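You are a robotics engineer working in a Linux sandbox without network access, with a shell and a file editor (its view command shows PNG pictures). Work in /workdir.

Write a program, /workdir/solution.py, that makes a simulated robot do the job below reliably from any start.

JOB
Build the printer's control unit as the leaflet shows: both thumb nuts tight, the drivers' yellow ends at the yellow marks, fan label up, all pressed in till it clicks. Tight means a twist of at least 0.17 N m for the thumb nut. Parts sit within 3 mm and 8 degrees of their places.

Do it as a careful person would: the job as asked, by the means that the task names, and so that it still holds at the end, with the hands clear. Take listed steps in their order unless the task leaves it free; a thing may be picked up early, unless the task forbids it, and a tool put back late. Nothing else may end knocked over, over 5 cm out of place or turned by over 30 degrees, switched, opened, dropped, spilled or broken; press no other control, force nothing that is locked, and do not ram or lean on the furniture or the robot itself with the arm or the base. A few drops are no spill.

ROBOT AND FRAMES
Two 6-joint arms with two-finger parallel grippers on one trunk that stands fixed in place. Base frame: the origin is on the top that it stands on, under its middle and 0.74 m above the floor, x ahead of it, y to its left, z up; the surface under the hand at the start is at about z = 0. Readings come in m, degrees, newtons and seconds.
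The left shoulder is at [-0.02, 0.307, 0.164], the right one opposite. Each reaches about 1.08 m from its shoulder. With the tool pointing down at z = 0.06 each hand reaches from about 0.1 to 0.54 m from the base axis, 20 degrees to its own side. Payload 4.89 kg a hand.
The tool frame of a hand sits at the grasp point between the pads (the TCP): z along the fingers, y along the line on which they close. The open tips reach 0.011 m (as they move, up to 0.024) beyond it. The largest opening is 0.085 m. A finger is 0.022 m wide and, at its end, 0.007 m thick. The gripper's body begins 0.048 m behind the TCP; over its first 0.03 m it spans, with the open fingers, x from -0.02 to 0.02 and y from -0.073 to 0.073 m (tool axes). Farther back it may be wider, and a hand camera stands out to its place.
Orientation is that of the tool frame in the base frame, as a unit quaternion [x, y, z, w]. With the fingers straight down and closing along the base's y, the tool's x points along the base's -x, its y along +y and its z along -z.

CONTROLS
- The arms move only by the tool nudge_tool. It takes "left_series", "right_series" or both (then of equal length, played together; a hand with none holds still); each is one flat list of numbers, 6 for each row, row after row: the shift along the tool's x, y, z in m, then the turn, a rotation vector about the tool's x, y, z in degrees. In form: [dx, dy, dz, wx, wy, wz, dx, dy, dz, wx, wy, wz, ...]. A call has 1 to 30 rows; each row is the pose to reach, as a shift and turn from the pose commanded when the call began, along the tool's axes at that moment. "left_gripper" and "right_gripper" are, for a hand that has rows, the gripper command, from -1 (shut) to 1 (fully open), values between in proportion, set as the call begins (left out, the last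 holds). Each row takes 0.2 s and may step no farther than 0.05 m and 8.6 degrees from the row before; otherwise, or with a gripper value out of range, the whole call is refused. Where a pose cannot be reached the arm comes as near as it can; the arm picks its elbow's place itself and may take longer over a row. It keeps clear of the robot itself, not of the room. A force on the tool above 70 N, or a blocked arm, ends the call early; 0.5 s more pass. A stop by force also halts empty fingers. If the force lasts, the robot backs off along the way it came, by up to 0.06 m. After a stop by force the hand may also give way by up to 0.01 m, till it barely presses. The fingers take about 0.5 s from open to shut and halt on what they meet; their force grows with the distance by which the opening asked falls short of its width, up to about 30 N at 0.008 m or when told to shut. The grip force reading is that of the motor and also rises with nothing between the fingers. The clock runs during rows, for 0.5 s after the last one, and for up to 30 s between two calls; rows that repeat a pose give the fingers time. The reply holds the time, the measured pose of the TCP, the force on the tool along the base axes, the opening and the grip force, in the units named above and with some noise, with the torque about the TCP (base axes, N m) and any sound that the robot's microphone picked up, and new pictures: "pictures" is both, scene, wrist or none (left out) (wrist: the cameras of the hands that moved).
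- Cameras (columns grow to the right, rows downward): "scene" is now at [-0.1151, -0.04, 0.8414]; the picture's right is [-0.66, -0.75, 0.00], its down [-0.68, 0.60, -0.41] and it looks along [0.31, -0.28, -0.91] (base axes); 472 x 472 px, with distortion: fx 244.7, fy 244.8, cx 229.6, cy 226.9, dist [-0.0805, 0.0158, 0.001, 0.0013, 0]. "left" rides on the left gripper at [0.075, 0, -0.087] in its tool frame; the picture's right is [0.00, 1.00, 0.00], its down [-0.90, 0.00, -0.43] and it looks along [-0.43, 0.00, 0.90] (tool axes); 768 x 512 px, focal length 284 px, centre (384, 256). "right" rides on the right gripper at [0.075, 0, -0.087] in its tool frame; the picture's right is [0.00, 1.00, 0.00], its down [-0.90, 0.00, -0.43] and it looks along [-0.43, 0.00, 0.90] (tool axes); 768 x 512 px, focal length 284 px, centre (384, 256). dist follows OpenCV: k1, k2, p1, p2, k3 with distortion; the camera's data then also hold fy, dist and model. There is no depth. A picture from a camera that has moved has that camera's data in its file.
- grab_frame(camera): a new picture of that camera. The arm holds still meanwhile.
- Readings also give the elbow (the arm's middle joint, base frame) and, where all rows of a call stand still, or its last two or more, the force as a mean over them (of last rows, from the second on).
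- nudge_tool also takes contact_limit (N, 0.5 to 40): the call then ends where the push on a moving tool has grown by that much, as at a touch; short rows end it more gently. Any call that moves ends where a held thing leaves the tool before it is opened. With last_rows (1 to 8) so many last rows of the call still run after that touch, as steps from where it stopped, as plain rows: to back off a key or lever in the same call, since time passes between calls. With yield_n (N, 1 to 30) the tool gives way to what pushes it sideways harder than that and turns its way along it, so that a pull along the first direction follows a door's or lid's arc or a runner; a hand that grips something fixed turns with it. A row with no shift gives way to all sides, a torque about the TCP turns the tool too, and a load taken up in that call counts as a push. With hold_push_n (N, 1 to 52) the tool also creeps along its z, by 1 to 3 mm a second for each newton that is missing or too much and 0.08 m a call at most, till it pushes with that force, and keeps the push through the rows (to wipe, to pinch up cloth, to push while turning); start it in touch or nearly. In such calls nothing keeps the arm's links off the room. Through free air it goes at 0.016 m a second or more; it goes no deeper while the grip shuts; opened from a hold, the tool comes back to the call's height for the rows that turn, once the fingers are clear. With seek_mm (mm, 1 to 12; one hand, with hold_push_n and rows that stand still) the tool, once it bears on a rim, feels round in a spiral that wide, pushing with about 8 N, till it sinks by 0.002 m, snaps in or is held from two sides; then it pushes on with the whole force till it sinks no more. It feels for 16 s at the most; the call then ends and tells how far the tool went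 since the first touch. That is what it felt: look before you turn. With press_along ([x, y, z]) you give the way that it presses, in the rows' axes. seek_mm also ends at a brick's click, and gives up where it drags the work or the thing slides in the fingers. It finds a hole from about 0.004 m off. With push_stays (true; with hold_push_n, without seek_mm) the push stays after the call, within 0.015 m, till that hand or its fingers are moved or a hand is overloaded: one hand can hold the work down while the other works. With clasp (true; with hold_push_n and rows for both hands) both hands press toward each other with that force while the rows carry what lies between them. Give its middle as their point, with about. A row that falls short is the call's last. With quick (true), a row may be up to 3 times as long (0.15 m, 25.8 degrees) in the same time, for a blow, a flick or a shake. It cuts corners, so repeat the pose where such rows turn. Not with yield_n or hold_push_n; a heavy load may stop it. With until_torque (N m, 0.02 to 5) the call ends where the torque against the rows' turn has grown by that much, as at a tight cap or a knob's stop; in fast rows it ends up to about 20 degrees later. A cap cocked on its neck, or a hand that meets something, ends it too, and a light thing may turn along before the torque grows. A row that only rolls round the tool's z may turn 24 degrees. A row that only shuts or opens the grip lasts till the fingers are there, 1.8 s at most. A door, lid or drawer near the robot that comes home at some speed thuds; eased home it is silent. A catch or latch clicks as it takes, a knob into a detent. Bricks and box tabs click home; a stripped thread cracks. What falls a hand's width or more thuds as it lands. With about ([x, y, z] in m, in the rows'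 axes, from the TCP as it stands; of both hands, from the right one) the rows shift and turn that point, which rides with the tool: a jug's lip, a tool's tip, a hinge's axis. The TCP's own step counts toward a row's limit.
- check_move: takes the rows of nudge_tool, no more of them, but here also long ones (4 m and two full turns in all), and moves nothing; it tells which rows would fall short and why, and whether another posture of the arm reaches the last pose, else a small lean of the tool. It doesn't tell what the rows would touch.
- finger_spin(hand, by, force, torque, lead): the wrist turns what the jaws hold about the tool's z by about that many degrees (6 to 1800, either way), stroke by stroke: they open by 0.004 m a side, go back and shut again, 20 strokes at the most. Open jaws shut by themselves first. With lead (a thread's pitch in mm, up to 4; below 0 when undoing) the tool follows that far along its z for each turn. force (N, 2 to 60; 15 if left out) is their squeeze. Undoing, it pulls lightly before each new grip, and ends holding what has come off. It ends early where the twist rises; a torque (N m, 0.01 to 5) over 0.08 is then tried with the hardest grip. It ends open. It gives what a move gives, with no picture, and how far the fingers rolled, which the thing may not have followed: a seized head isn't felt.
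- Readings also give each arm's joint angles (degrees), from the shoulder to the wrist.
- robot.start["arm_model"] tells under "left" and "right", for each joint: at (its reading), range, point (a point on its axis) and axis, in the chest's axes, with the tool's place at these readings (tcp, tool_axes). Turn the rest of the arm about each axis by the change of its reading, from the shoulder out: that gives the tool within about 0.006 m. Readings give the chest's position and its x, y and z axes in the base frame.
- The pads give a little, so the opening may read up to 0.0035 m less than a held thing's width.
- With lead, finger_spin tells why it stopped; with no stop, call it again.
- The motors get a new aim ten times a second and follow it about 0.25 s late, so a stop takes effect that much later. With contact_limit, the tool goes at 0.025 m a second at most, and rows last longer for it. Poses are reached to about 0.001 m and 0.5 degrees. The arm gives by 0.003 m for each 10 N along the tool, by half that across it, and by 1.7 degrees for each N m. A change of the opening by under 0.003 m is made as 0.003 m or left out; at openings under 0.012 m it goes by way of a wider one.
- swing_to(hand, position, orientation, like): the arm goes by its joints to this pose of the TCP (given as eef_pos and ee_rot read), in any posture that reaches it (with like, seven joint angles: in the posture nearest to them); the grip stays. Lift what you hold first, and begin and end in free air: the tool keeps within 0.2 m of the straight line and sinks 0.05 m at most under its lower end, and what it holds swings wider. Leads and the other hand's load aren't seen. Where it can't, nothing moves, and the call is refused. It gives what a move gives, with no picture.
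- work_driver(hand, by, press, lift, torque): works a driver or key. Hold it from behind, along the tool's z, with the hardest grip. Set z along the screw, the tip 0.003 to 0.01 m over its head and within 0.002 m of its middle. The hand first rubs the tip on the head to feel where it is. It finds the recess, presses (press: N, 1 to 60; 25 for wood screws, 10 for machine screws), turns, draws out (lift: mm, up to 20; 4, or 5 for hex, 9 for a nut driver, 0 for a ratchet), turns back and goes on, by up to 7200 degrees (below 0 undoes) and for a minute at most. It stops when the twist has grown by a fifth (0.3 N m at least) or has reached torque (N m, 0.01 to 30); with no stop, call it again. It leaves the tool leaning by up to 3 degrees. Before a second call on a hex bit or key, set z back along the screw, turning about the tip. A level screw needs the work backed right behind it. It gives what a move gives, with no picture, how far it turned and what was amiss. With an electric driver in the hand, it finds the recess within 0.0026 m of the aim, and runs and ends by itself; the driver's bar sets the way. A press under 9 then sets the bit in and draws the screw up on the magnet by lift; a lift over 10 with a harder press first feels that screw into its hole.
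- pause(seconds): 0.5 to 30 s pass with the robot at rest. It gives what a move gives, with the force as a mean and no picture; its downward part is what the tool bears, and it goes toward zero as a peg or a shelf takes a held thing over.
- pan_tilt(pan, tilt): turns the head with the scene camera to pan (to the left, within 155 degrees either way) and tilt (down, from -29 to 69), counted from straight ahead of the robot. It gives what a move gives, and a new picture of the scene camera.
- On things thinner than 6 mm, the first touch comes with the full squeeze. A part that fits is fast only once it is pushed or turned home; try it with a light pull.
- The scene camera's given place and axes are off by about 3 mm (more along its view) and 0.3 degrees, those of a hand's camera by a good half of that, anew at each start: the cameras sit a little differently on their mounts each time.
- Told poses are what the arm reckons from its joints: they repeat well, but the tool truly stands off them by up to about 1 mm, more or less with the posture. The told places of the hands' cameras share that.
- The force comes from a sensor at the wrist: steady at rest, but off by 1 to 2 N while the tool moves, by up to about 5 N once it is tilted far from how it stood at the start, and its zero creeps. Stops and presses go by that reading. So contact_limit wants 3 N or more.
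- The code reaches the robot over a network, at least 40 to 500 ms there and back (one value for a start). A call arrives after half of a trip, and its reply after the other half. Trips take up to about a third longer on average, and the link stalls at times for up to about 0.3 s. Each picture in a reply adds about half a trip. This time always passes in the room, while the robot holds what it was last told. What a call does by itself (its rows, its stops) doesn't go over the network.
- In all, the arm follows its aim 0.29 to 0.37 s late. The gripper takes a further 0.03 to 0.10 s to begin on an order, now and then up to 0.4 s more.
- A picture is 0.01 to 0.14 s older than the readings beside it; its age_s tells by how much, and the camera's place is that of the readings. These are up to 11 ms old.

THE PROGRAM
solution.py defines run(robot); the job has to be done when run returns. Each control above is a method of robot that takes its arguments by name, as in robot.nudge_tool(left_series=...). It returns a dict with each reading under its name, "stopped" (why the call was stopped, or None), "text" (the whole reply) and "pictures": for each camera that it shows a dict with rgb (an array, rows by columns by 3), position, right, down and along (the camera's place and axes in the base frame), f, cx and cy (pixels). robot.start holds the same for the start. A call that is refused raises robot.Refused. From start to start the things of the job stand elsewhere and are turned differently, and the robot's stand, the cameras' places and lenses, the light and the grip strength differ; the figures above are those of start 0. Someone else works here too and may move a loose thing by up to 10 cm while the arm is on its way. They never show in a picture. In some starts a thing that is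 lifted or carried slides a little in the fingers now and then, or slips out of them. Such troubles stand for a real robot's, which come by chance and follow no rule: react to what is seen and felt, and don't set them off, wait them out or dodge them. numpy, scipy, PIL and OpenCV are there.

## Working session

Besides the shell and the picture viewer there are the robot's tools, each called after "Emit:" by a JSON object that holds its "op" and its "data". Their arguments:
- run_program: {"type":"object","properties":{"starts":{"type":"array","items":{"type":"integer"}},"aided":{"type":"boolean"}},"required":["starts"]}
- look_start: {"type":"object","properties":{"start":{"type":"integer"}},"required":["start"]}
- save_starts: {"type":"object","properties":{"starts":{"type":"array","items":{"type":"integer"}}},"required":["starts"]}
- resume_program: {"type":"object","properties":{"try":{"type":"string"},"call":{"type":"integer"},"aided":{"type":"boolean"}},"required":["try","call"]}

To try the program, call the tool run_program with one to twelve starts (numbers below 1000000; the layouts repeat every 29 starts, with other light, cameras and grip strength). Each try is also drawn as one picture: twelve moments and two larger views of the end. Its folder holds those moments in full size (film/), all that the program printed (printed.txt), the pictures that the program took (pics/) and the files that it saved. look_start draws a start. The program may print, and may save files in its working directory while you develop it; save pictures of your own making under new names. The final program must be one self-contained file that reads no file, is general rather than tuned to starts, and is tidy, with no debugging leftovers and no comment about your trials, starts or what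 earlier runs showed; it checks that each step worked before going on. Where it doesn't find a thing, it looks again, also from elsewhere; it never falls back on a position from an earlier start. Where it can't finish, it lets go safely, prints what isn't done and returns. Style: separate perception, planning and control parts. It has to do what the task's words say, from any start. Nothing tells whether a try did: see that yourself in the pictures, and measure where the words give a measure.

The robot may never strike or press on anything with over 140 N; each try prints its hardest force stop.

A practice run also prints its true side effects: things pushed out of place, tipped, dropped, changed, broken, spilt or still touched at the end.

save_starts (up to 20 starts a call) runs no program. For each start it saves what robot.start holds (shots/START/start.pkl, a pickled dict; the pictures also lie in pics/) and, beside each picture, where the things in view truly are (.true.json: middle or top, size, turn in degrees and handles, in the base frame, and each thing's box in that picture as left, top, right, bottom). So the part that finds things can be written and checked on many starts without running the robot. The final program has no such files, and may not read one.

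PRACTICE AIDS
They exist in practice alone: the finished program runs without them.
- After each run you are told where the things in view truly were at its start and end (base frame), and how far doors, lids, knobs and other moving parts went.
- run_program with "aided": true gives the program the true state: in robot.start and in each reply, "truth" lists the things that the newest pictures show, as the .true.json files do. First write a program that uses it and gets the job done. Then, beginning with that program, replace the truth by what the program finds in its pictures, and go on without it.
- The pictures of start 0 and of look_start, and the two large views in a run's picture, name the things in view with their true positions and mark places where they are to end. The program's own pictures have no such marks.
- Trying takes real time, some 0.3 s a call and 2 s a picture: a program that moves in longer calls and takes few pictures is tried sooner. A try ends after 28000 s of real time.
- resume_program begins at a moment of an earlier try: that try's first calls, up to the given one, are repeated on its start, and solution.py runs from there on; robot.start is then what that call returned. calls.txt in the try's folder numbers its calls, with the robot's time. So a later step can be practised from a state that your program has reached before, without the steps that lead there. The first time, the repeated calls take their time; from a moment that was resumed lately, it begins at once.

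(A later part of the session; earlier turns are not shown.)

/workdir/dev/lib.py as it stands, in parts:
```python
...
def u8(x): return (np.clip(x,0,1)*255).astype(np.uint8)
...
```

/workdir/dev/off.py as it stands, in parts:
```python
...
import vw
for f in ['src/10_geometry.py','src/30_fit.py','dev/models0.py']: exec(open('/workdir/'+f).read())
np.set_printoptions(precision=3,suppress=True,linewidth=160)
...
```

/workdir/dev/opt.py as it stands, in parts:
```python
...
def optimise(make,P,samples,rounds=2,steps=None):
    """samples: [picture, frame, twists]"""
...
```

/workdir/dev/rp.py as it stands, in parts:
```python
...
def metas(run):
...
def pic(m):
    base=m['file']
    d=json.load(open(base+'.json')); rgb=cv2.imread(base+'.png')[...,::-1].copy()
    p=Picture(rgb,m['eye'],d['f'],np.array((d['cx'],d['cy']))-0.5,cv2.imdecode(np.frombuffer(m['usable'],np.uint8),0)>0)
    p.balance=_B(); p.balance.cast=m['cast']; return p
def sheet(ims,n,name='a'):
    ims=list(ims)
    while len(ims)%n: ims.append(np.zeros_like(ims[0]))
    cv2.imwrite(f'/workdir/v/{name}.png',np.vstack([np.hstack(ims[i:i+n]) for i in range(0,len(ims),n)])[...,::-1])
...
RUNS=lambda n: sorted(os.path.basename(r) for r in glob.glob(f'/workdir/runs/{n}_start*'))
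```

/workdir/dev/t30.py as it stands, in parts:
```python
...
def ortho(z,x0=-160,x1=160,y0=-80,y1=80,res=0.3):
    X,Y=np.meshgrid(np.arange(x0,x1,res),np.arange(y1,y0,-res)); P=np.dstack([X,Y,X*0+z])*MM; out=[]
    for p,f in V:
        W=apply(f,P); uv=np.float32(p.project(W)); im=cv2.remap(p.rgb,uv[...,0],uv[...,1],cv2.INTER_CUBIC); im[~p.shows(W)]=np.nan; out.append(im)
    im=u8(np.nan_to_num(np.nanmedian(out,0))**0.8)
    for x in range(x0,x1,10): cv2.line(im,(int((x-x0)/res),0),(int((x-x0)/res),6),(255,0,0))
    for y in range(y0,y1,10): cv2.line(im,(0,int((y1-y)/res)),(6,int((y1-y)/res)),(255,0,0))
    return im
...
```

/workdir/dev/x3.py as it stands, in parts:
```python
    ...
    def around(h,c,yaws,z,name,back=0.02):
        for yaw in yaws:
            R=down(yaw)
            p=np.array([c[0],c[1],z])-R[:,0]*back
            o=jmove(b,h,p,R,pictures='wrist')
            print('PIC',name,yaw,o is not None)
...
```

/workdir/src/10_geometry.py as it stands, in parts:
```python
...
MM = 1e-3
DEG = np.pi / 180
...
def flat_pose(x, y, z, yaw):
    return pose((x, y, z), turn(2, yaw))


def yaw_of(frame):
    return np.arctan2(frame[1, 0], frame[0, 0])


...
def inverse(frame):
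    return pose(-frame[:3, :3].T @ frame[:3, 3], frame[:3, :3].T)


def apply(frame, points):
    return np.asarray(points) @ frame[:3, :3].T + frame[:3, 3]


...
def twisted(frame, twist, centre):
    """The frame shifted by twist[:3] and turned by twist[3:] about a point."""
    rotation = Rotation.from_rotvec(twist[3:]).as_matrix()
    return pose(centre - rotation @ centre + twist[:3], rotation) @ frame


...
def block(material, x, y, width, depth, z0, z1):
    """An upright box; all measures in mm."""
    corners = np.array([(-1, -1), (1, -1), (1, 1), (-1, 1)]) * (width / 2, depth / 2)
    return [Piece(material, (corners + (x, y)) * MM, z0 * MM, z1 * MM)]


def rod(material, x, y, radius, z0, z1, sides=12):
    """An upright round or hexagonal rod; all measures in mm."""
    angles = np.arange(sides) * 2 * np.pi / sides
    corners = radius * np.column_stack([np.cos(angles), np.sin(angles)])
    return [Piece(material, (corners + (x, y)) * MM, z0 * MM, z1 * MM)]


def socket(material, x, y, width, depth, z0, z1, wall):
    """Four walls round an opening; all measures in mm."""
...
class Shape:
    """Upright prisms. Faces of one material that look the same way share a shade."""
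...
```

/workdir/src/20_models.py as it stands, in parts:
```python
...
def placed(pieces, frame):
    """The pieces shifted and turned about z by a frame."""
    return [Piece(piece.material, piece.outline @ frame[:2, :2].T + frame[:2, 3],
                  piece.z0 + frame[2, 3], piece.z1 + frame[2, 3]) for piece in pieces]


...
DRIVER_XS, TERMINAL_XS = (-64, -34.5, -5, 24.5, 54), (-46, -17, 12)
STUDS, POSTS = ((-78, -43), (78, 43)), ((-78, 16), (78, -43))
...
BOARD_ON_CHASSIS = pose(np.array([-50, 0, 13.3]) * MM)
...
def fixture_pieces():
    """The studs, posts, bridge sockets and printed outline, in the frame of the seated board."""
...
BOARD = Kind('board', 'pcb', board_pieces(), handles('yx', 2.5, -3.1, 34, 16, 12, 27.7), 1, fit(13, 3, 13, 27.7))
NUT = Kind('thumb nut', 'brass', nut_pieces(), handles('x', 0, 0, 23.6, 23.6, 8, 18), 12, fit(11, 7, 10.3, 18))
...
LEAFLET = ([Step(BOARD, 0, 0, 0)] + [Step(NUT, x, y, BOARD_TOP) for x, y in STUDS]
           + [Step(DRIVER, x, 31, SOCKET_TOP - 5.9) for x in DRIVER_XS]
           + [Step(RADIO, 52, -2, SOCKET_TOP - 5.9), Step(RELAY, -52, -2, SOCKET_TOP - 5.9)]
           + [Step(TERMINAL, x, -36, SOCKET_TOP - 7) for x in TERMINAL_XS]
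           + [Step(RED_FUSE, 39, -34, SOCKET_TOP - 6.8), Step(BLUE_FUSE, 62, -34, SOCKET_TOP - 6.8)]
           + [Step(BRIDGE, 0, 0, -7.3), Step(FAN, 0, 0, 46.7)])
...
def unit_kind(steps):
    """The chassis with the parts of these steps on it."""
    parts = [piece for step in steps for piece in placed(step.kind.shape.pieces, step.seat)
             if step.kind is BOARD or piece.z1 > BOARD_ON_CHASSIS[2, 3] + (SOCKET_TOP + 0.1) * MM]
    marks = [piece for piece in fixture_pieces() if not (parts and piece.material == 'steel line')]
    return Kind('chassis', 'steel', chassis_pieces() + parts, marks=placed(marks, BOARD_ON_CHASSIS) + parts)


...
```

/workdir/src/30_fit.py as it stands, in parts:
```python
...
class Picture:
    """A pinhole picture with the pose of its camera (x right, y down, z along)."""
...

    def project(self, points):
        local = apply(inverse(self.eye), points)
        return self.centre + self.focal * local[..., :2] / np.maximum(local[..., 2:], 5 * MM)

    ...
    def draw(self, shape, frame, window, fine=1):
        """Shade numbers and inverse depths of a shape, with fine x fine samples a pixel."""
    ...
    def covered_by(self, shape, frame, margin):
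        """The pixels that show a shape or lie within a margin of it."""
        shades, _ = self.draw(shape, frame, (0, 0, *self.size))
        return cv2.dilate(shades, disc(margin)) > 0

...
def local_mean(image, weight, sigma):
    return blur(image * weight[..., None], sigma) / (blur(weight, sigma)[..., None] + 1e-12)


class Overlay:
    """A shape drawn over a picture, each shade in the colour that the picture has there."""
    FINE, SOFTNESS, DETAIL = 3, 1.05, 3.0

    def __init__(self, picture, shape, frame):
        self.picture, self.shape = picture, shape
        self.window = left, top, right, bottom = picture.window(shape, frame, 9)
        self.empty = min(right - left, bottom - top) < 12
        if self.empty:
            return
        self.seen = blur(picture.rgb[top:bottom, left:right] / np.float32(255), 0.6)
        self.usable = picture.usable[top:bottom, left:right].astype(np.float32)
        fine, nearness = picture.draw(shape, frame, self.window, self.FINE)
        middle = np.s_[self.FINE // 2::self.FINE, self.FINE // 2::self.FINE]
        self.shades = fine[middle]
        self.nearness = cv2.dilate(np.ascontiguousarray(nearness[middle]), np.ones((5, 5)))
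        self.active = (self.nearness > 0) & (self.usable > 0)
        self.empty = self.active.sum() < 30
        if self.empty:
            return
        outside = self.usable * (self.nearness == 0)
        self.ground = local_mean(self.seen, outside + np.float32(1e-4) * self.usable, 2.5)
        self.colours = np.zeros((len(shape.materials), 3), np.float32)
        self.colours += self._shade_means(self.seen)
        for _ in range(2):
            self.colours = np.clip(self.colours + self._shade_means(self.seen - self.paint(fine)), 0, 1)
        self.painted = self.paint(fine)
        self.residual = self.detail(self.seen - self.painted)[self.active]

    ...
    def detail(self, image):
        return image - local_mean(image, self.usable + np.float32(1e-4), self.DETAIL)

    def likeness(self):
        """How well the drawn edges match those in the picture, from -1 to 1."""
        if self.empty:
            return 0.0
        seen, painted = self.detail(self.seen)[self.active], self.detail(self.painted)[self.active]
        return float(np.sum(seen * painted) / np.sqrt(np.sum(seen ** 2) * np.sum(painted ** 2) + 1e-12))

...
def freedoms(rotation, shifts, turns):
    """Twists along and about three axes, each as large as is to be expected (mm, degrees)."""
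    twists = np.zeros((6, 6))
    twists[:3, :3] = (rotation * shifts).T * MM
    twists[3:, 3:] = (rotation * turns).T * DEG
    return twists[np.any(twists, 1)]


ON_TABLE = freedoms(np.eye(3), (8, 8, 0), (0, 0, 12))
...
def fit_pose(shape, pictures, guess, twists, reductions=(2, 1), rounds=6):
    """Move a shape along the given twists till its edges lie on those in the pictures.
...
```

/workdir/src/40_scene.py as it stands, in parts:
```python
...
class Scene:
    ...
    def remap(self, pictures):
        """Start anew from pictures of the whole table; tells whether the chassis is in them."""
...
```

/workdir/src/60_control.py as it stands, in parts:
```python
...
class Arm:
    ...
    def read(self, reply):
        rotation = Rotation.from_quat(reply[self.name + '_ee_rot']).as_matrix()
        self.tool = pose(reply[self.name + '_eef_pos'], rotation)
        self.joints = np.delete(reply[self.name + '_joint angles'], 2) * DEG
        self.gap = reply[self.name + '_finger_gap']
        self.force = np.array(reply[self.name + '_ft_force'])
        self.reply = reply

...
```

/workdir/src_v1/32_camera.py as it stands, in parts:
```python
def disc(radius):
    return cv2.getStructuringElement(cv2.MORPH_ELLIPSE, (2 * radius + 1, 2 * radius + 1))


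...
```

```bash
cd /workdir; python - <<'E'
s=open('src/30_fit.py').read()
s=s.replace('''    def project(self, points):''','''    def around(self, point, radius):
        """The part of the picture that shows the surroundings of a point."""
        half = radius * self.focal / np.linalg.norm(point - self.eye[:3, 3])
        (left, top), (right, bottom) = np.clip(self.project(point) + [[-half], [half]], 0, self.size).astype(int)
        cut = np.s_[top:bottom, left:right]
        return Picture(self.rgb[cut], self.eye, self.focal, self.centre - (left, top), self.usable[cut])

    def project(self, points):''',1)
s=s.replace('''        outside = self.usable * (self.nearness == 0)
''','''        self.gain = 1 / (local_mean(self.seen.mean(2, keepdims=True), self.usable + np.float32(1e-4), self.DETAIL) + self.DIM)
        outside = self.usable * (self.nearness == 0)
''')
s=s.replace("FINE, SOFTNESS, DETAIL = 3, 1.05, 3.0","FINE, SOFTNESS, DETAIL, DIM = 3, 1.05, 3.0, 0.1")
s=s.replace("return image - local_mean(image, self.usable + np.float32(1e-4), self.DETAIL)","return (image - local_mean(image, self.usable + np.float32(1e-4), self.DETAIL)) * self.gain")
open('src/30_fit.py','w').write(s)
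E
cat > dev/t78.py <<'E'
exec(open('/workdir/dev/rp.py').read())
cv2.setNumThreads(1)
UK={}; rng=np.random.default_rng(0); S=[]
for r in RUNS('015'):
    M=metas(r); H={m['n'] for m in M if m['tag']=='hand'}
    S+=[m for m in M if m['tag']=='refit' and m['kind']=='chassis' and m['n'] in H and m['done']>0][:8]
S=S[int(sys.argv[1])::2]
for dim,rad in ((30,0.06),(0.1,0.06),(0.03,0.06),(0.1,0.09)):
    Overlay.DIM=dim; out=[]; t=time.time(); rng=np.random.default_rng(0)
    for m in S:
        d=m['done']; k=UK.setdefault(d,unit_kind(LEAFLET[:d])); s=LEAFLET[d].seat; g=flat_pose(*m['frame'][:2,3],0,yaw_of(m['frame'])); c=(g@s)[:3,3]; p=pic(m).around(c,rad); R=[]
        for a in range(4):
            g2=twisted(g,np.array([3e-3*np.cos(a*1.57+.5),3e-3*np.sin(a*1.57+.5),0,0,0,rng.normal()*DEG]),c)
            f,l=fit_pose(k.marks,[p],g2,ON_TABLE,(4,2,1),5); R.append((l,(f@s)[:2,3]-c[:2],yaw_of(f)-yaw_of(g)))
        b=max(R,key=lambda x:x[0]); out.append(f"{m['run'][-2:]}/{m['n']} {b[0]:.2f} {b[1][0]*1e3:.1f},{b[1][1]*1e3:.1f},{b[2]/DEG:.1f}"+'!'*sum(np.linalg.norm(x[1]-b[1])>3e-4 for x in R))
    print(dim,rad,f'{(time.time()-t)/len(S)/4:.2f}s',' | '.join(out),flush=True)
E
(python dev/t78.py 0 > /tmp/a.txt & python dev/t78.py 1 > /tmp/b.txt; wait); cat /tmp/a.txt; echo; cat /tmp/b.txt
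```

```text
Traceback (most recent call last):
  File "/workdir/dev/t78.py", line 14, in <module>
    f,l=fit_pose(k.marks,[p],g2,ON_TABLE,(4,2,1),5); R.append((l,(f@s)[:2,3]-c[:2],yaw_of(f)-yaw_of(g)))
        ~~~~~~~~^^^^^^^^^^^^^^^^^^^^^^^^^^^^^^^^^^^
  File "/workdir/src/30_fit.py", line 229, in fit_pose
    overlays = [Overlay(view, shape, frame) for view in views]
                ~~~~~~~^^^^^^^^^^^^^^^^^^^^
  File "/workdir/src/30_fit.py", line 153, in __init__
    self.gain = 1 / (local_mean(self.seen.mean(2, keepdims=True), self.usable + np.float32(1e-4), self.DETAIL) + self.DIM)
                     ~~~~~~~~~~^^^^^^^^^^^^^^^^^^^^^^^^^^^^^^^^^^^^^^^^^^^^^^^^^^^^^^^^^^^^^^^^^^^^^^^^^^^^^^^
  File "/workdir/src/30_fit.py", line 130, in local_mean
    return blur(image * weight[..., None], sigma) / (blur(weight, sigma)[..., None] + 1e-12)
           ~~~~~~~~~~~~~~~~~~~~~~~~~~~~~~~~~~~~~~~^~~~~~~~~~~~~~~~~~~~~~~~~~~~~~~~~~~~~~~~~~
ValueError: operands could not be broadcast together with shapes (44,42) (44,42,1) 
Traceback (most recent call last):
  File "/workdir/dev/t78.py", line 14, in <module>
    f,l=fit_pose(k.marks,[p],g2,ON_TABLE,(4,2,1),5); R.append((l,(f@s)[:2,3]-c[:2],yaw_of(f)-yaw_of(g)))
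        ~~~~~~~~^^^^^^^^^^^^^^^^^^^^^^^^^^^^^^^^^^^
  File "/workdir/src/30_fit.py", line 229, in fit_pose
    overlays = [Overlay(view, shape, frame) for view in views]
                ~~~~~~~^^^^^^^^^^^^^^^^^^^^
  File "/workdir/src/30_fit.py", line 153, in __init__
    self.gain = 1 / (local_mean(self.seen.mean(2, keepdims=True), self.usable + np.float32(1e-4), self.DETAIL) + self.DIM)
                     ~~~~~~~~~~^^^^^^^^^^^^^^^^^^^^^^^^^^^^^^^^^^^^^^^^^^^^^^^^^^^^^^^^^^^^^^^^^^^^^^^^^^^^^^^
  File "/workdir/src/30_fit.py", line 130, in local_mean
    return blur(image * weight[..., None], sigma) / (blur(weight, sigma)[..., None] + 1e-12)
           ~~~~~~~~~~~~~~~~~~~~~~~~~~~~~~~~~~~~~~~^~~~~~~~~~~~~~~~~~~~~~~~~~~~~~~~~~~~~~~~~~
ValueError: operands could not be broadcast together with shapes (41,37) (41,37,1) 
```

```bash
cd /workdir; python - <<'E'
s=open('src/30_fit.py').read()
s=s.replace('''        self.gain = 1 / (local_mean(self.seen.mean(2, keepdims=True), self.usable + np.float32(1e-4), self.DETAIL) + self.DIM)
''','''        light = local_mean(self.seen, self.usable + np.float32(1e-4), self.DETAIL) @ np.full((3, 3), 1 / 3, np.float32)
        self.gain = (0.4 + self.DIM) / (light + self.DIM)
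''')
open('src/30_fit.py','w').write(s)
E
(python dev/t78.py 0 > /tmp/a.txt & python dev/t78.py 1 > /tmp/b.txt; wait); cat /tmp/a.txt; echo; cat /tmp/b.txt
```

```text
30 0.06 0.27s 16/34 0.71 -0.0,-0.1,0.1 | 16/56 0.72 0.5,0.3,0.3 | 16/85 0.61 -0.1,0.5,-0.9 | 16/113 0.63 -0.1,0.0,-0.4!! | 17/56 0.64 0.2,-0.1,-0.2 | 17/78 0.35 -3.2,5.5,0.1 | 17/132 0.33 -2.6,5.1,0.3 | 18/46 0.66 -0.2,0.0,-0.0 | 18/68 0.54 0.8,-0.1,0.4 | 18/97 0.64 0.4,1.3,-1.0 | 19/35 0.32 -0.1,7.4,-0.2!!! | 19/53 0.69 0.3,0.1,0.4 | 21/58 0.66 0.1,0.1,0.1 | 22/33 0.68 -0.0,0.3,-0.0 | 22/52 0.69 0.4,0.1,0.3 | 22/92 0.58 0.1,0.8,-0.8 | 22/124 0.66 0.3,0.3,-0.2 | 25/36 0.74 -0.0,0.4,0.0 | 25/65 0.74 0.0,0.5,0.0
0.1 0.06 0.25s 16/34 0.69 -0.0,-0.1,0.2 | 16/56 0.64 0.5,0.4,0.3! | 16/85 0.54 -0.0,1.1,-1.1 | 16/113 0.52 0.1,1.1,-1.1 | 17/56 0.59 0.1,-0.2,-0.2 | 17/78 0.33 -3.1,5.7,0.1 | 17/132 0.30 -2.5,5.5,0.2 | 18/46 0.65 -0.1,0.0,0.1 | 18/68 0.45 0.8,-0.1,0.4 | 18/97 0.58 0.4,1.3,-0.9 | 19/35 0.34 -0.1,6.2,-0.0 | 19/53 0.63 0.3,0.2,0.4 | 21/58 0.66 0.1,0.1,0.1 | 22/33 0.67 -0.0,0.3,0.1 | 22/52 0.62 0.4,0.3,0.4!! | 22/92 0.54 0.2,1.3,-1.0! | 22/124 0.52 0.4,1.1,-0.3 | 25/36 0.73 0.0,0.5,0.1 | 25/65 0.74 0.0,0.5,0.1
0.03 0.06 0.26s 16/34 0.66 -0.1,-0.1,0.3 | 16/56 0.54 0.6,0.8,0.5!!! | 16/85 0.52 -0.1,1.2,-1.0 | 16/113 0.51 0.1,1.2,-1.1 | 17/56 0.59 0.1,-0.2,-0.1 | 17/78 0.33 -3.0,5.7,-0.1 | 17/132 0.31 -2.4,5.6,0.1 | 18/46 0.59 -0.2,0.1,0.3! | 18/68 0.36 0.8,-0.3,0.3 | 18/97 0.55 0.4,1.3,-0.9! | 19/35 0.35 -0.1,6.0,0.2 | 19/53 0.60 0.4,0.3,0.5 | 21/58 0.63 0.1,0.1,0.3!! | 22/33 0.63 -0.1,0.3,0.2 | 22/52 0.50 0.5,0.7,0.6!!! | 22/92 0.52 0.2,1.3,-1.0!! | 22/124 0.48 0.5,1.3,-0.4 | 25/36 0.70 -0.0,0.5,0.2 | 25/65 0.70 0.0,0.5,0.1
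0.1 0.09 0.52s 16/34 0.53 -0.1,0.5,0.5 | 16/56 0.56 0.3,0.4,0.3!! | 16/85 0.52 0.4,1.9,-0.6 | 16/113 0.52 0.5,1.9,-0.5 | 17/56 0.56 0.1,-0.1,0.0 | 17/78 0.28 -2.2,4.9,-1.1 | 17/132 0.27 -1.4,4.5,-1.2!! | 18/46 0.46 -0.3,0.7,0.3 | 18/68 0.45 0.5,0.1,0.3!! | 18/97 0.63 0.2,1.8,-0.2 | 19/35 0.39 -0.5,1.6,0.4!! | 19/53 0.57 0.0,0.1,0.2 | 21/58 0.52 -0.2,0.3,0.6 | 22/33 0.52 -0.3,0.4,0.6 | 22/52 0.56 0.1,0.2,0.2!! | 22/92 0.55 0.4,1.8,-0.4 | 22/124 0.66 0.3,0.2,-0.0 | 25/36 0.57 -0.3,0.7,0.4 | 25/65 0.58 -0.2,0.7,0.3

30 0.06 0.33s 16/35 0.73 -0.1,0.2,0.1 | 16/57 0.75 0.5,0.2,0.4 | 16/86 0.59 -0.1,0.1,-0.5 | 16/114 0.61 -0.1,0.1,-0.5 | 17/57 0.65 0.2,-0.0,-0.1 | 17/106 0.34 -2.5,4.7,-0.2 | 17/160 0.32 -2.7,5.5,0.3! | 18/47 0.68 -0.2,-0.0,0.0 | 18/69 0.59 0.4,0.1,0.3 | 18/98 0.66 0.5,1.6,-0.8 | 19/36 0.38 0.6,7.8,-1.2!! | 19/54 0.67 0.4,0.1,0.6 | 21/59 0.68 0.2,0.2,-0.0 | 22/34 0.67 0.1,0.3,-0.1 | 22/53 0.72 0.2,0.0,0.4 | 22/93 0.63 0.1,0.0,-0.5! | 22/125 0.62 0.3,0.1,-0.3 | 25/37 0.81 -0.2,0.7,0.1 | 25/66 0.82 -0.1,0.4,0.1
0.1 0.06 0.25s 16/35 0.69 -0.1,0.1,0.3! | 16/57 0.65 0.4,0.2,0.3 | 16/86 0.51 -0.2,0.9,-1.1! | 16/114 0.50 -0.2,0.9,-1.0!! | 17/57 0.55 0.1,-0.1,-0.1 | 17/106 0.31 -2.5,4.8,-0.1 | 17/160 0.31 -2.7,6.0,0.1! | 18/47 0.66 -0.3,-0.0,0.1 | 18/69 0.52 0.4,0.1,0.3 | 18/98 0.58 0.6,1.4,-0.9 | 19/36 0.34 0.8,7.5,-1.3 | 19/54 0.56 0.4,0.2,0.5 | 21/59 0.66 0.2,0.2,0.1!! | 22/34 0.67 0.0,0.2,0.1! | 22/53 0.63 0.2,0.1,0.4 | 22/93 0.50 0.1,1.0,-1.1! | 22/125 0.61 0.3,0.1,-0.3 | 25/37 0.76 -0.2,0.7,0.2 | 25/66 0.77 -0.1,0.5,0.1!
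0.03 0.06 0.26s 16/35 0.64 -0.1,0.2,0.3!! | 16/57 0.59 0.4,0.3,0.3!! | 16/86 0.49 -0.3,1.1,-1.1!! | 16/114 0.48 -0.2,1.1,-1.0!! | 17/57 0.53 0.1,-0.1,-0.0 | 17/106 0.32 -2.4,5.0,-0.3! | 17/160 0.31 -2.3,6.1,-0.3 | 18/47 0.61 -0.3,-0.0,0.2! | 18/69 0.43 0.5,-0.1,0.2!! | 18/98 0.55 0.5,1.4,-0.9 | 19/36 0.34 0.8,7.3,-1.3! | 19/54 0.52 0.4,0.2,0.5 | 21/59 0.61 0.1,0.2,0.2!! | 22/34 0.64 0.0,0.3,0.1! | 22/53 0.56 0.2,0.1,0.4!! | 22/93 0.48 0.1,1.1,-1.1!! | 22/125 0.59 0.3,0.1,-0.2 | 25/37 0.59 -0.3,0.8,0.5! | 25/66 0.66 -0.2,0.5,0.2!!
0.1 0.09 0.49s 16/35 0.51 -0.4,0.3,0.7 | 16/57 0.60 0.1,0.1,0.1 | 16/86 0.46 0.4,1.8,-0.7! | 16/114 0.45 0.4,1.9,-0.5 | 17/57 0.55 0.1,-0.1,0.0 | 17/106 0.40 -1.7,1.2,-0.8!! | 17/160 0.27 -1.4,4.7,-1.3!! | 18/47 0.46 -0.6,0.3,0.5 | 18/69 0.39 0.4,-1.6,-1.2!!! | 18/98 0.69 -0.1,0.0,0.1!!! | 19/36 0.36 -0.5,1.3,0.7! | 19/54 0.54 -0.1,0.1,0.3 | 21/59 0.52 -0.0,0.2,0.6 | 22/34 0.50 -0.2,0.4,0.5 | 22/53 0.59 -0.1,0.0,0.1 | 22/93 0.46 0.4,1.7,-0.4 | 22/125 0.65 0.3,-0.0,-0.0 | 25/37 0.51 -0.5,1.0,0.6 | 25/66 0.53 -0.4,0.7,0.4!!!
```

```bash
cd /workdir; cat > dev/t78.py <<'E'
exec(open('/workdir/dev/rp.py').read())
cv2.setNumThreads(1)
UK={}; rng=np.random.default_rng(0); S=[]
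for r in RUNS('015'):
    M=metas(r); H={m['n'] for m in M if m['tag']=='hand'}
    S+=[m for m in M if m['tag']=='refit' and m['kind']=='chassis' and m['n'] in H and m['done']>0][:8]
S=S[int(sys.argv[1])::2]
def within(p,shape,f,margin):
    px=int(margin*p.focal/(p.eye[2,3]-0.015)); q=Picture(p.rgb,p.eye,p.focal,p.centre,p.usable&(cv2.erode(np.uint8(p.covered_by(shape,f,0)),disc(px))>0)); return q
for dim,rad,red in ((30,0.06,(2,1)),(0.2,0.06,(2,1)),(30,0.06,(4,2,1))):
    Overlay.DIM=dim; out=[]; t=time.time(); rng=np.random.default_rng(0)
    for m in S:
        d=m['done']; k=UK.setdefault(d,unit_kind(LEAFLET[:d])); s=LEAFLET[d].seat; g=flat_pose(*m['frame'][:2,3],0,yaw_of(m['frame'])); c=(g@s)[:3,3]; p=pic(m).around(c,rad); R=[]
        for a in range(4):
            g2=twisted(g,np.array([2.5e-3*np.cos(a*1.57+.5),2.5e-3*np.sin(a*1.57+.5),0,0,0,rng.normal()*DEG]),c)
            f,l=fit_pose(k.marks,[within(p,k.marks,g2,4e-3)],g2,ON_TABLE,red[:-1],5); f,l=fit_pose(k.marks,[within(p,k.marks,f,1.5e-3)],f,ON_TABLE,(1,),5); R.append((l,(f@s)[:2,3]-c[:2],yaw_of(f)-yaw_of(g)))
        b=max(R,key=lambda x:x[0]); out.append(f"{m['run'][-2:]}/{m['n']} {b[0]:.2f} {b[1][0]*1e3:.1f},{b[1][1]*1e3:.1f},{b[2]/DEG:.1f}"+''.join(f'!{x[0]:.2f}' for x in R if np.linalg.norm(x[1]-b[1])>3e-4))
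    print(dim,rad,f'{(time.time()-t)/len(S)/4:.2f}s',' | '.join(out),flush=True)
E
(python dev/t78.py 0 > /tmp/a.txt & python dev/t78.py 1 > /tmp/b.txt; wait); cat /tmp/a.txt; echo; cat /tmp/b.txt
```

```text
30 0.06 0.20s 16/34 0.71 -0.0,-0.1,0.1 | 16/56 0.70 0.2,0.2,0.2 | 16/85 0.63 -0.1,0.2,-0.2!0.61 | 16/113 0.63 -0.1,0.1,-0.3 | 17/56 0.59 0.1,-0.3,-0.3 | 17/78 0.67 0.7,-0.3,0.1 | 17/132 0.66 1.6,-0.6,0.1!0.30 | 18/46 0.67 -0.1,-0.0,0.1 | 18/68 0.54 0.8,-0.1,0.3!0.50 | 18/97 0.65 0.5,1.3,-0.9!0.60!0.60 | 19/35 0.71 -0.3,-0.3,0.4!0.26 | 19/53 0.68 0.1,0.1,0.2 | 21/58 0.67 0.2,0.1,0.2 | 22/33 0.69 0.0,0.2,0.1 | 22/52 0.69 0.1,0.1,0.2 | 22/92 0.64 0.1,0.1,-0.1!0.60 | 22/124 0.66 0.5,0.3,-0.1 | 25/36 0.77 -0.0,0.4,0.0 | 25/65 0.76 -0.0,0.5,0.0
0.2 0.06 0.20s 16/34 0.70 -0.0,-0.1,0.2 | 16/56 0.65 0.3,0.3,0.2!0.59 | 16/85 0.63 -0.1,0.2,-0.2!0.56!0.55 | 16/113 0.63 -0.0,0.1,0.1!0.52!0.53 | 17/56 0.57 0.1,-0.4,-0.3!0.29 | 17/78 0.69 0.7,-0.3,0.1 | 17/132 0.67 1.6,-0.5,0.1!0.32 | 18/46 0.66 -0.2,-0.0,0.1 | 18/68 0.49 0.8,-0.0,0.3!0.40 | 18/97 0.59 0.5,1.3,-0.9!0.58!0.58 | 19/35 0.66 -0.3,-0.2,0.4!0.23 | 19/53 0.64 0.2,0.2,0.3 | 21/58 0.67 0.1,0.0,0.2!0.53 | 22/33 0.68 0.0,0.3,0.1 | 22/52 0.65 0.1,0.2,0.2!0.57 | 22/92 0.64 0.1,0.1,-0.2!0.55!0.55 | 22/124 0.64 0.5,0.3,-0.1 | 25/36 0.77 0.0,0.4,0.0 | 25/65 0.76 0.0,0.5,0.0!0.32
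30 0.06 0.24s 16/34 0.71 -0.0,-0.1,0.1 | 16/56 0.70 0.2,0.3,0.3 | 16/85 0.63 -0.1,0.2,-0.2!0.61 | 16/113 0.64 -0.0,0.1,-0.0 | 17/56 0.60 0.1,-0.3,-0.3 | 17/78 0.66 0.7,-0.3,0.2 | 17/132 0.66 1.6,-0.6,0.1 | 18/46 0.67 -0.1,0.0,0.1 | 18/68 0.54 0.8,-0.1,0.3 | 18/97 0.64 0.5,1.3,-0.9!0.60!0.60 | 19/35 0.27 -0.4,2.4,0.6 | 19/53 0.68 0.1,0.1,0.2 | 21/58 0.66 0.1,0.0,0.1 | 22/33 0.69 0.0,0.2,0.1 | 22/52 0.69 0.1,0.1,0.2 | 22/92 0.65 0.1,0.1,-0.2!0.60 | 22/124 0.66 0.5,0.2,-0.1!0.55 | 25/36 0.77 -0.0,0.4,0.0 | 25/65 0.76 -0.0,0.5,0.0

30 0.06 0.27s 16/35 0.72 -0.1,0.1,0.1 | 16/57 0.75 0.2,0.1,0.3 | 16/86 0.59 -0.0,0.1,0.2 | 16/114 0.60 -0.1,0.1,-0.1 | 17/57 0.60 0.2,-0.2,-0.2 | 17/106 0.66 1.4,-1.1,-0.2!0.40 | 17/160 0.64 1.4,-0.1,0.2!0.25 | 18/47 0.70 -0.3,-0.1,0.1 | 18/69 0.62 0.5,0.1,0.3 | 18/98 0.65 0.5,1.5,-0.8!0.59!0.59 | 19/36 0.65 0.1,0.2,-0.0!0.37 | 19/54 0.67 0.1,0.1,0.4 | 21/59 0.69 0.2,0.2,-0.0 | 22/34 0.67 0.1,0.3,-0.0 | 22/53 0.73 0.0,0.0,0.3 | 22/93 0.61 0.2,0.1,0.1 | 22/125 0.62 0.5,0.1,-0.2!0.40 | 25/37 0.82 -0.2,0.7,0.1 | 25/66 0.82 -0.1,0.4,0.1
0.2 0.06 0.26s 16/35 0.71 -0.1,0.1,0.3 | 16/57 0.68 0.3,0.1,0.3 | 16/86 0.59 -0.0,0.2,0.2!0.47 | 16/114 0.59 -0.0,0.2,0.1!0.52!0.51 | 17/57 0.54 0.2,-0.2,-0.1 | 17/106 0.68 1.4,-1.1,-0.2!0.35 | 17/160 0.65 1.4,-0.0,0.2!0.34!0.21 | 18/47 0.67 -0.3,-0.1,0.1 | 18/69 0.58 0.5,0.1,0.3!0.52 | 18/98 0.60 0.5,1.4,-0.9!0.58!0.57 | 19/36 0.62 0.1,0.3,-0.1!0.21 | 19/54 0.59 0.1,0.1,0.3 | 21/59 0.67 0.1,0.1,0.0!0.56 | 22/34 0.67 0.0,0.2,0.1!0.56 | 22/53 0.66 0.1,0.0,0.3 | 22/93 0.59 0.3,0.1,0.1!0.48 | 22/125 0.61 0.5,0.1,-0.1!0.42 | 25/37 0.80 -0.2,0.7,0.1 | 25/66 0.80 -0.1,0.4,0.1!0.33
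30 0.06 0.26s 16/35 0.72 -0.1,0.1,0.1 | 16/57 0.75 0.3,0.1,0.3 | 16/86 0.59 -0.0,0.1,0.2 | 16/114 0.61 -0.1,0.1,-0.1 | 17/57 0.60 0.2,-0.2,-0.2 | 17/106 0.65 1.4,-1.1,-0.2 | 17/160 0.64 1.4,-0.1,0.2!0.23 | 18/47 0.69 -0.2,-0.1,0.1!0.52 | 18/69 0.62 0.5,0.1,0.3 | 18/98 0.65 0.5,1.6,-0.8 | 19/36 0.38 -0.5,1.8,1.0 | 19/54 0.67 0.1,0.1,0.4 | 21/59 0.68 0.1,0.1,0.0 | 22/34 0.67 0.1,0.3,-0.0 | 22/53 0.73 0.0,0.0,0.3 | 22/93 0.61 0.3,0.1,0.1 | 22/125 0.61 0.5,0.1,-0.2!0.39!0.40 | 25/37 0.82 -0.2,0.7,0.1 | 25/66 0.82 -0.1,0.4,0.1
```

```bash
cd /workdir; python - <<'E'
s=open('src/30_fit.py').read()
s=s.replace('''        light = local_mean(self.seen, self.usable + np.float32(1e-4), self.DETAIL) @ np.full((3, 3), 1 / 3, np.float32)
        self.gain = (0.4 + self.DIM) / (light + self.DIM)
''','')
s=s.replace("FINE, SOFTNESS, DETAIL, DIM = 3, 1.05, 3.0, 0.1","FINE, SOFTNESS, DETAIL = 3, 1.05, 3.0")
s=s.replace("return (image - local_mean(image, self.usable + np.float32(1e-4), self.DETAIL)) * self.gain","return image - local_mean(image, self.usable + np.float32(1e-4), self.DETAIL)")
open('src/30_fit.py','w').write(s)
E
cat > dev/t79.py <<'E'
exec(open('/workdir/dev/rp.py').read())
ims=[]
for a in sys.argv[1:]:
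    r,n=a.split(':'); m=[m for m in metas(r) if m['tag']=='refit' and m['n']==int(n)][0]
    k=unit_kind(LEAFLET[:m['done']]); g=m['frame']; c=(g@LEAFLET[m['done']].seat)[:3,3]; p=pic(m).around(c,0.035); f=5
    im=cv2.resize(u8((p.rgb/255.)**0.55),None,fx=f,fy=f,interpolation=cv2.INTER_CUBIC); ims.append(cv2.resize(im,(750,750))); sh,_=p.draw(k.marks,g,(0,0,*p.size),f); e=(sh!=np.roll(sh,1,0))|(sh!=np.roll(sh,1,1))
    im[e]=(im[e]*0.5+np.array([255,0,255])*0.5).astype(np.uint8); ims.append(cv2.resize(im,(750,750),interpolation=cv2.INTER_AREA))
sheet(ims,2)
E
python dev/t79.py 015_start118:98
```

```text
(no output)
```

View /workdir/v/a.png

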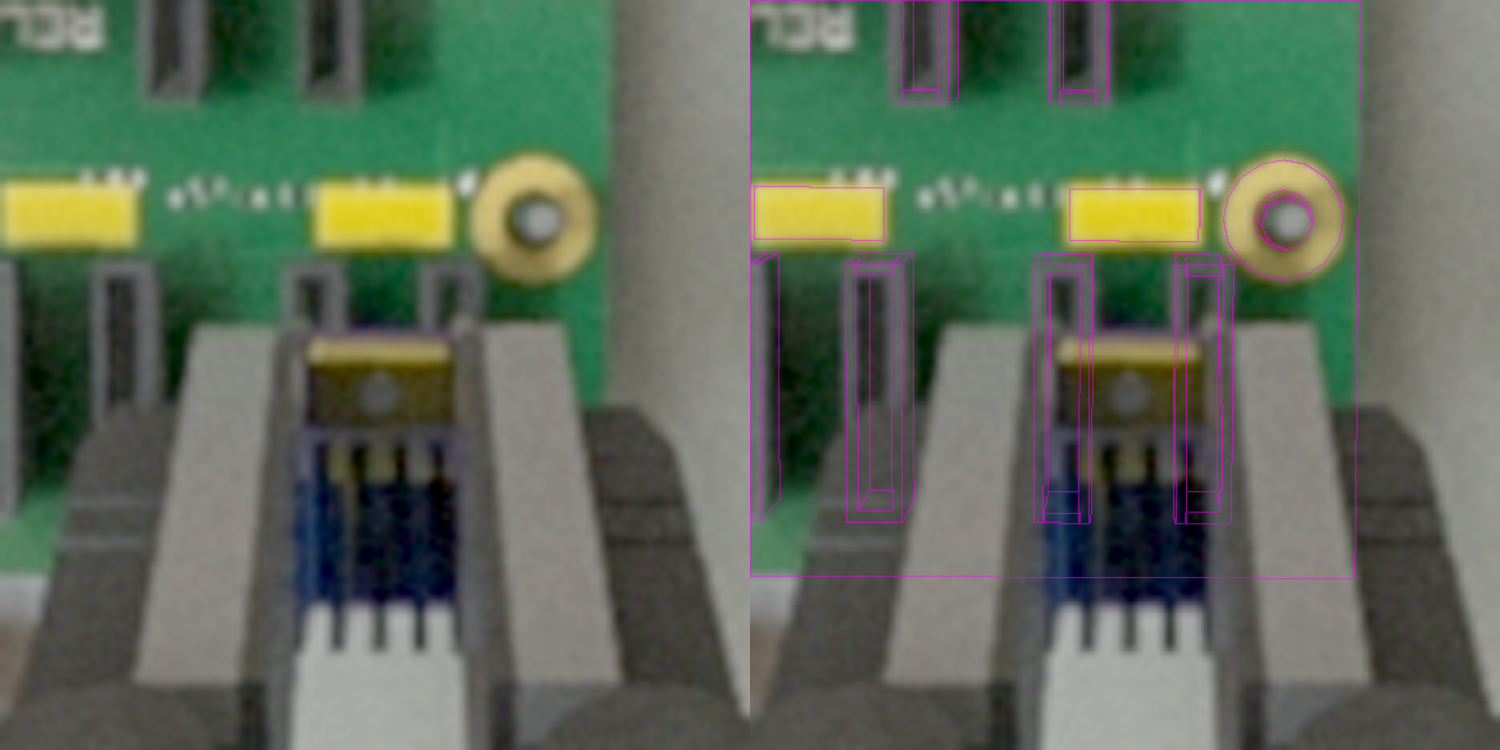

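```bash
cd /workdir; cat > dev/t80.py <<'E'
exec(open('/workdir/dev/rp.py').read())
S=[m for r in RUNS('015') for m in metas(r) if m['tag']=='refit' and m['kind']=='chassis' and 0<m['done']<=3]
S=[m for m in S if m['run'][-3:]!='125' and abs(m['frame'][2,3])<0.0008]
res=8; X,Y=np.meshgrid((np.arange(176*res)+.5)/res-88,53-(np.arange(106*res)+.5)/res); P=np.stack([X,Y,X*0+2],-1)*MM
acc=np.zeros(X.shape+(3,)); W=np.zeros(X.shape)
for m in S:
    k=unit_kind(LEAFLET[:m['done']]); p=pic(m); F=m['frame']@BOARD_ON_CHASSIS; Q=apply(F,P); uv=np.float32(p.project(Q))
    if Overlay(p,k.marks,m['frame']).likeness()<0.55: continue
    sh,near=p.draw(k.shape,m['frame'],(0,0,768,512)); d=apply(inverse(p.eye),Q)[...,2]
    n=cv2.remap(cv2.dilate(near,np.ones((2,2)))*p.usable,uv,None,cv2.INTER_NEAREST); ok=(n>0)&(np.abs(1/np.maximum(n,1e-3)-d)<2.5e-3)
    im=cv2.remap(p.rgb,uv,None,cv2.INTER_CUBIC)/255.; w=ok/d**4*1e-3; acc+=im*w[...,None]; W+=w
im=u8((acc/(W[...,None]+1e-9))**0.8); cv2.imwrite('/workdir/v/ortho.png',im[...,::-1]); print(len(S))
for x in range(-80,81,10): cv2.putText(im,str(x),((x+88)*res-8,12),0,0.4,(255,0,0),1); im[14:22,(x+88)*res]=(255,0,0)
for y in range(-50,51,10): cv2.putText(im,str(y),(0,(53-y)*res),0,0.4,(255,0,0),1); im[(53-y)*res,20:28]=(255,0,0)
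cv2.imwrite('/workdir/v/a.png',im[...,::-1])
E
python dev/t80.py
```

```text
36
```

View /workdir/v/a.png

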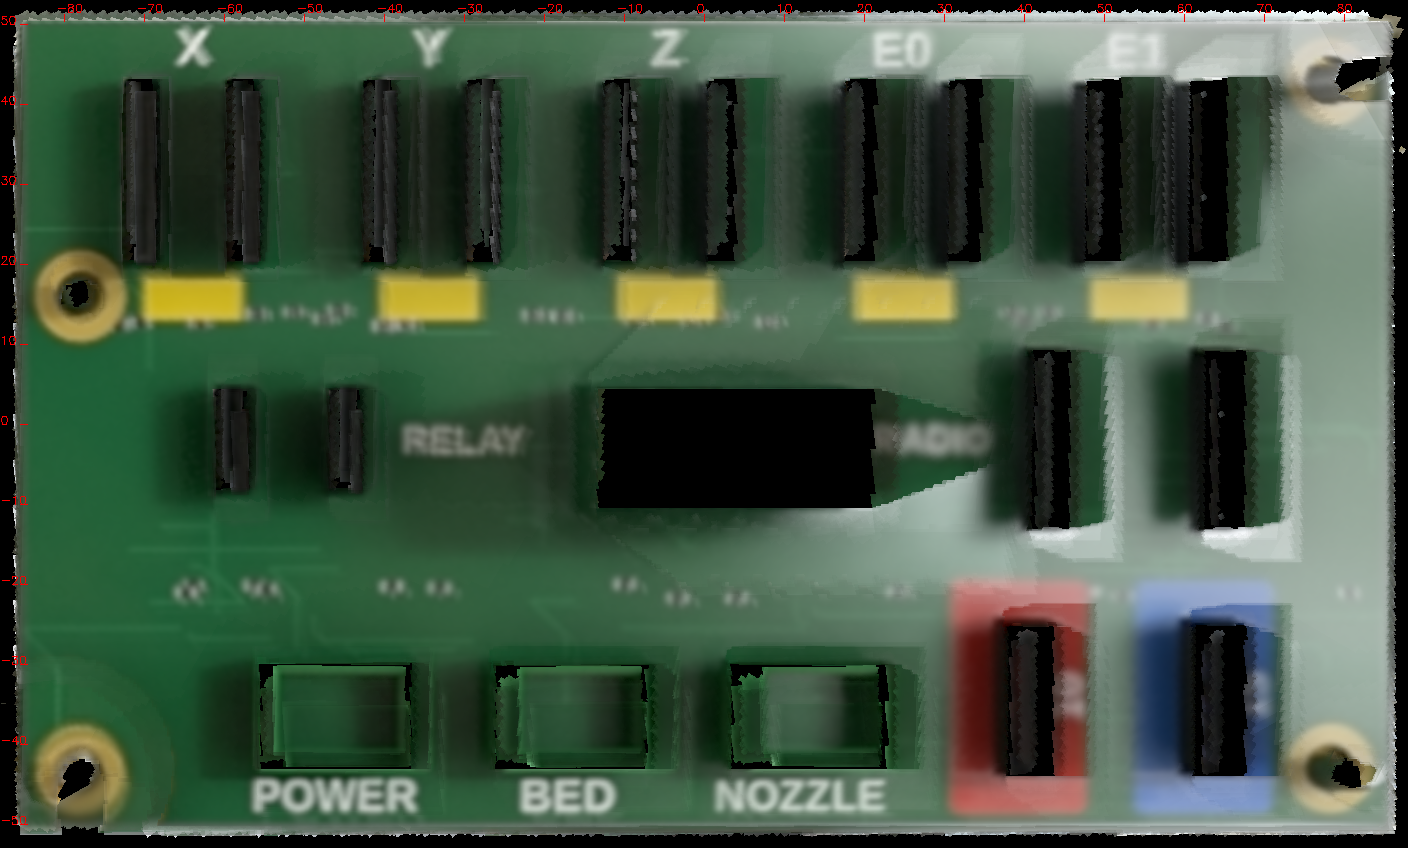

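```bash
cd /workdir; cat > dev/t81.py <<'E'
exec(open('/workdir/dev/opt.py').read())
cv2.setNumThreads(1)
def make(sw,sl,wall,st,my,mw,ml,dy,ry,tl,tw,twall,ty,fw,fl,fy,pw,pl,py,ring,rl,al,hs,hy,hl,ph):
    def slots(x, y, spacing, length):
        return sum((socket('black', x + side * spacing / 2, y, sw, length, 2, st, wall) for side in (-1, 1)), [])
    pieces = block('pcb', 0, 0, 170, 100, 0, 2) + slots(-52, ry, 14, rl) + slots(52, ry, 21, al)
    for x, y in STUDS + POSTS: pieces += rod('brass', x, y, ring, 2, 2.05, 16) + rod('open', x, y, 2.7, 2, 2.1)
    for x in DRIVER_XS: pieces += slots(x, dy, 12.7, sl) + block('yellow', x, my, mw, ml, 2, 2.05)
    for x in TERMINAL_XS: pieces += socket('green', x, ty, tl, tw, 2, st, twall)
    for colour, x in (('red', 39), ('blue', 62)):
        pieces += block(colour, x, py, pw, pl, 2, 2.05)+socket('black', x, fy, fw, fl, 2, st, wall)
    pieces += block('steel', 2.5, hy, 34, hl, 2, 5)
    for fin in range(8): pieces += block('steel', 2.5 + (fin - 3.5) * 4.6, hy, 1.8, hl, 5, hs)
    if ph>0:
      for a,b,y in ((-73,-69,12.7),(-64.5,-61,12.5),(-57,-44,13.5),(-41.5,-35,12.3),(-23,-15,13.4),(-3,4,13),(6.5,10.5,12.7),(37,45,13.5),(61.5,66,13),(-66,-62,-21),(-57.5,-53,-20.8),(-40.5,-30.5,-20.6),(-11.5,-8,-20.2),(-5,6.5,-22)): pieces+=block('pcb print',(a+b)/2,y,b-a,ph,2,2.02)
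    return placed(pieces+[q for q in fixture_pieces() if q.material=='steel'],BOARD_ON_CHASSIS)
def within(p,shape,f,margin):
    px=int(margin*p.focal/(p.eye[2,3]-0.015)); q=Picture(p.rgb,p.eye,p.focal,p.centre,p.usable&(cv2.erode(np.uint8(p.covered_by(shape,f,0)),disc(px))>0)); return q
M=[m for r in RUNS('015') for m in metas(r) if m['tag']=='refit' and m['kind']=='chassis' and 0<m['done']<=3 and m['eye'][2,3]<0.2 and abs(m['frame'][2,3])<0.0008 and m['run'][-3:]!='125']
S=[]
for m in M[::2]:
    p=pic(m); p=within(p,BOARD.shape,m['frame']@BOARD_ON_CHASSIS,1.5e-3)
    for st in LEAFLET[1:m['done']]: p.usable&=~p.covered_by(NUT.shape,m['frame']@st.seat,3)
    S.append([p.around((m['frame']@LEAFLET[m['done']].seat)[:3,3],0.08),m['frame'],freedoms(np.eye(3),(8,8,1),(0,0,12))])
P=dict(sw=5,sl=23.3,wall=.9,st=10.2,my=15.6,mw=12,ml=4.8,dy=31,ry=-2,tl=20,tw=14,twall=1.5,ty=-36,fw=6,fl=19.7,fy=-34,pw=17,pl=29,py=-34,ring=5.55,rl=13.7,al=23.2,hs=27.7,hy=-3.1,hl=16,ph=0)
print(len(S),np.mean([Overlay(p,Shape(make(**P)),f).likeness() for p,f,_ in S])); P['ph']=1.4
P=optimise(make,P,S,2)
E
time timeout 560 python dev/t81.py
```

```text
15 0.6086167931556702
0.6911 {'sw': 5, 'sl': 23.3, 'wall': 0.9, 'st': 10.2, 'my': 15.6, 'mw': 12, 'ml': 5.1, 'dy': 31, 'ry': -2, 'tl': 20, 'tw': 14, 'twall': 1.2, 'ty': -36.3, 'fw': 6, 'fl': 19.4, 'fy': -34, 'pw': 17.3, 'pl': 29, 'py': -34, 'ring': 5.55, 'rl': 14.3, 'al': 23.2, 'hs': 27.7, 'hy': -3.1, 'hl': 16, 'ph': 0.2}
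0.6956 {'sw': 5.15, 'sl': 23.15, 'wall': 0.9, 'st': 10.05, 'my': 15.6, 'mw': 12.3, 'ml': 5.25, 'dy': 31, 'ry': -2, 'tl': 20, 'tw': 14, 'twall': 1.2, 'ty': -36.3, 'fw': 6, 'fl': 19.4, 'fy': -34, 'pw': 17.3, 'pl': 29, 'py': -34, 'ring': 5.7, 'rl': 14.3, 'al': 23.2, 'hs': 27.7, 'hy': -3.4, 'hl': 16, 'ph': 0.35}
real	0m53.655s
user	0m53.567s
sys	0m0.272s
```

```bash
cd /workdir; python dev/t76.py 015_start122:19 015_start122:20
```

```text
0.8099030256271362
0.8534428477287292
```

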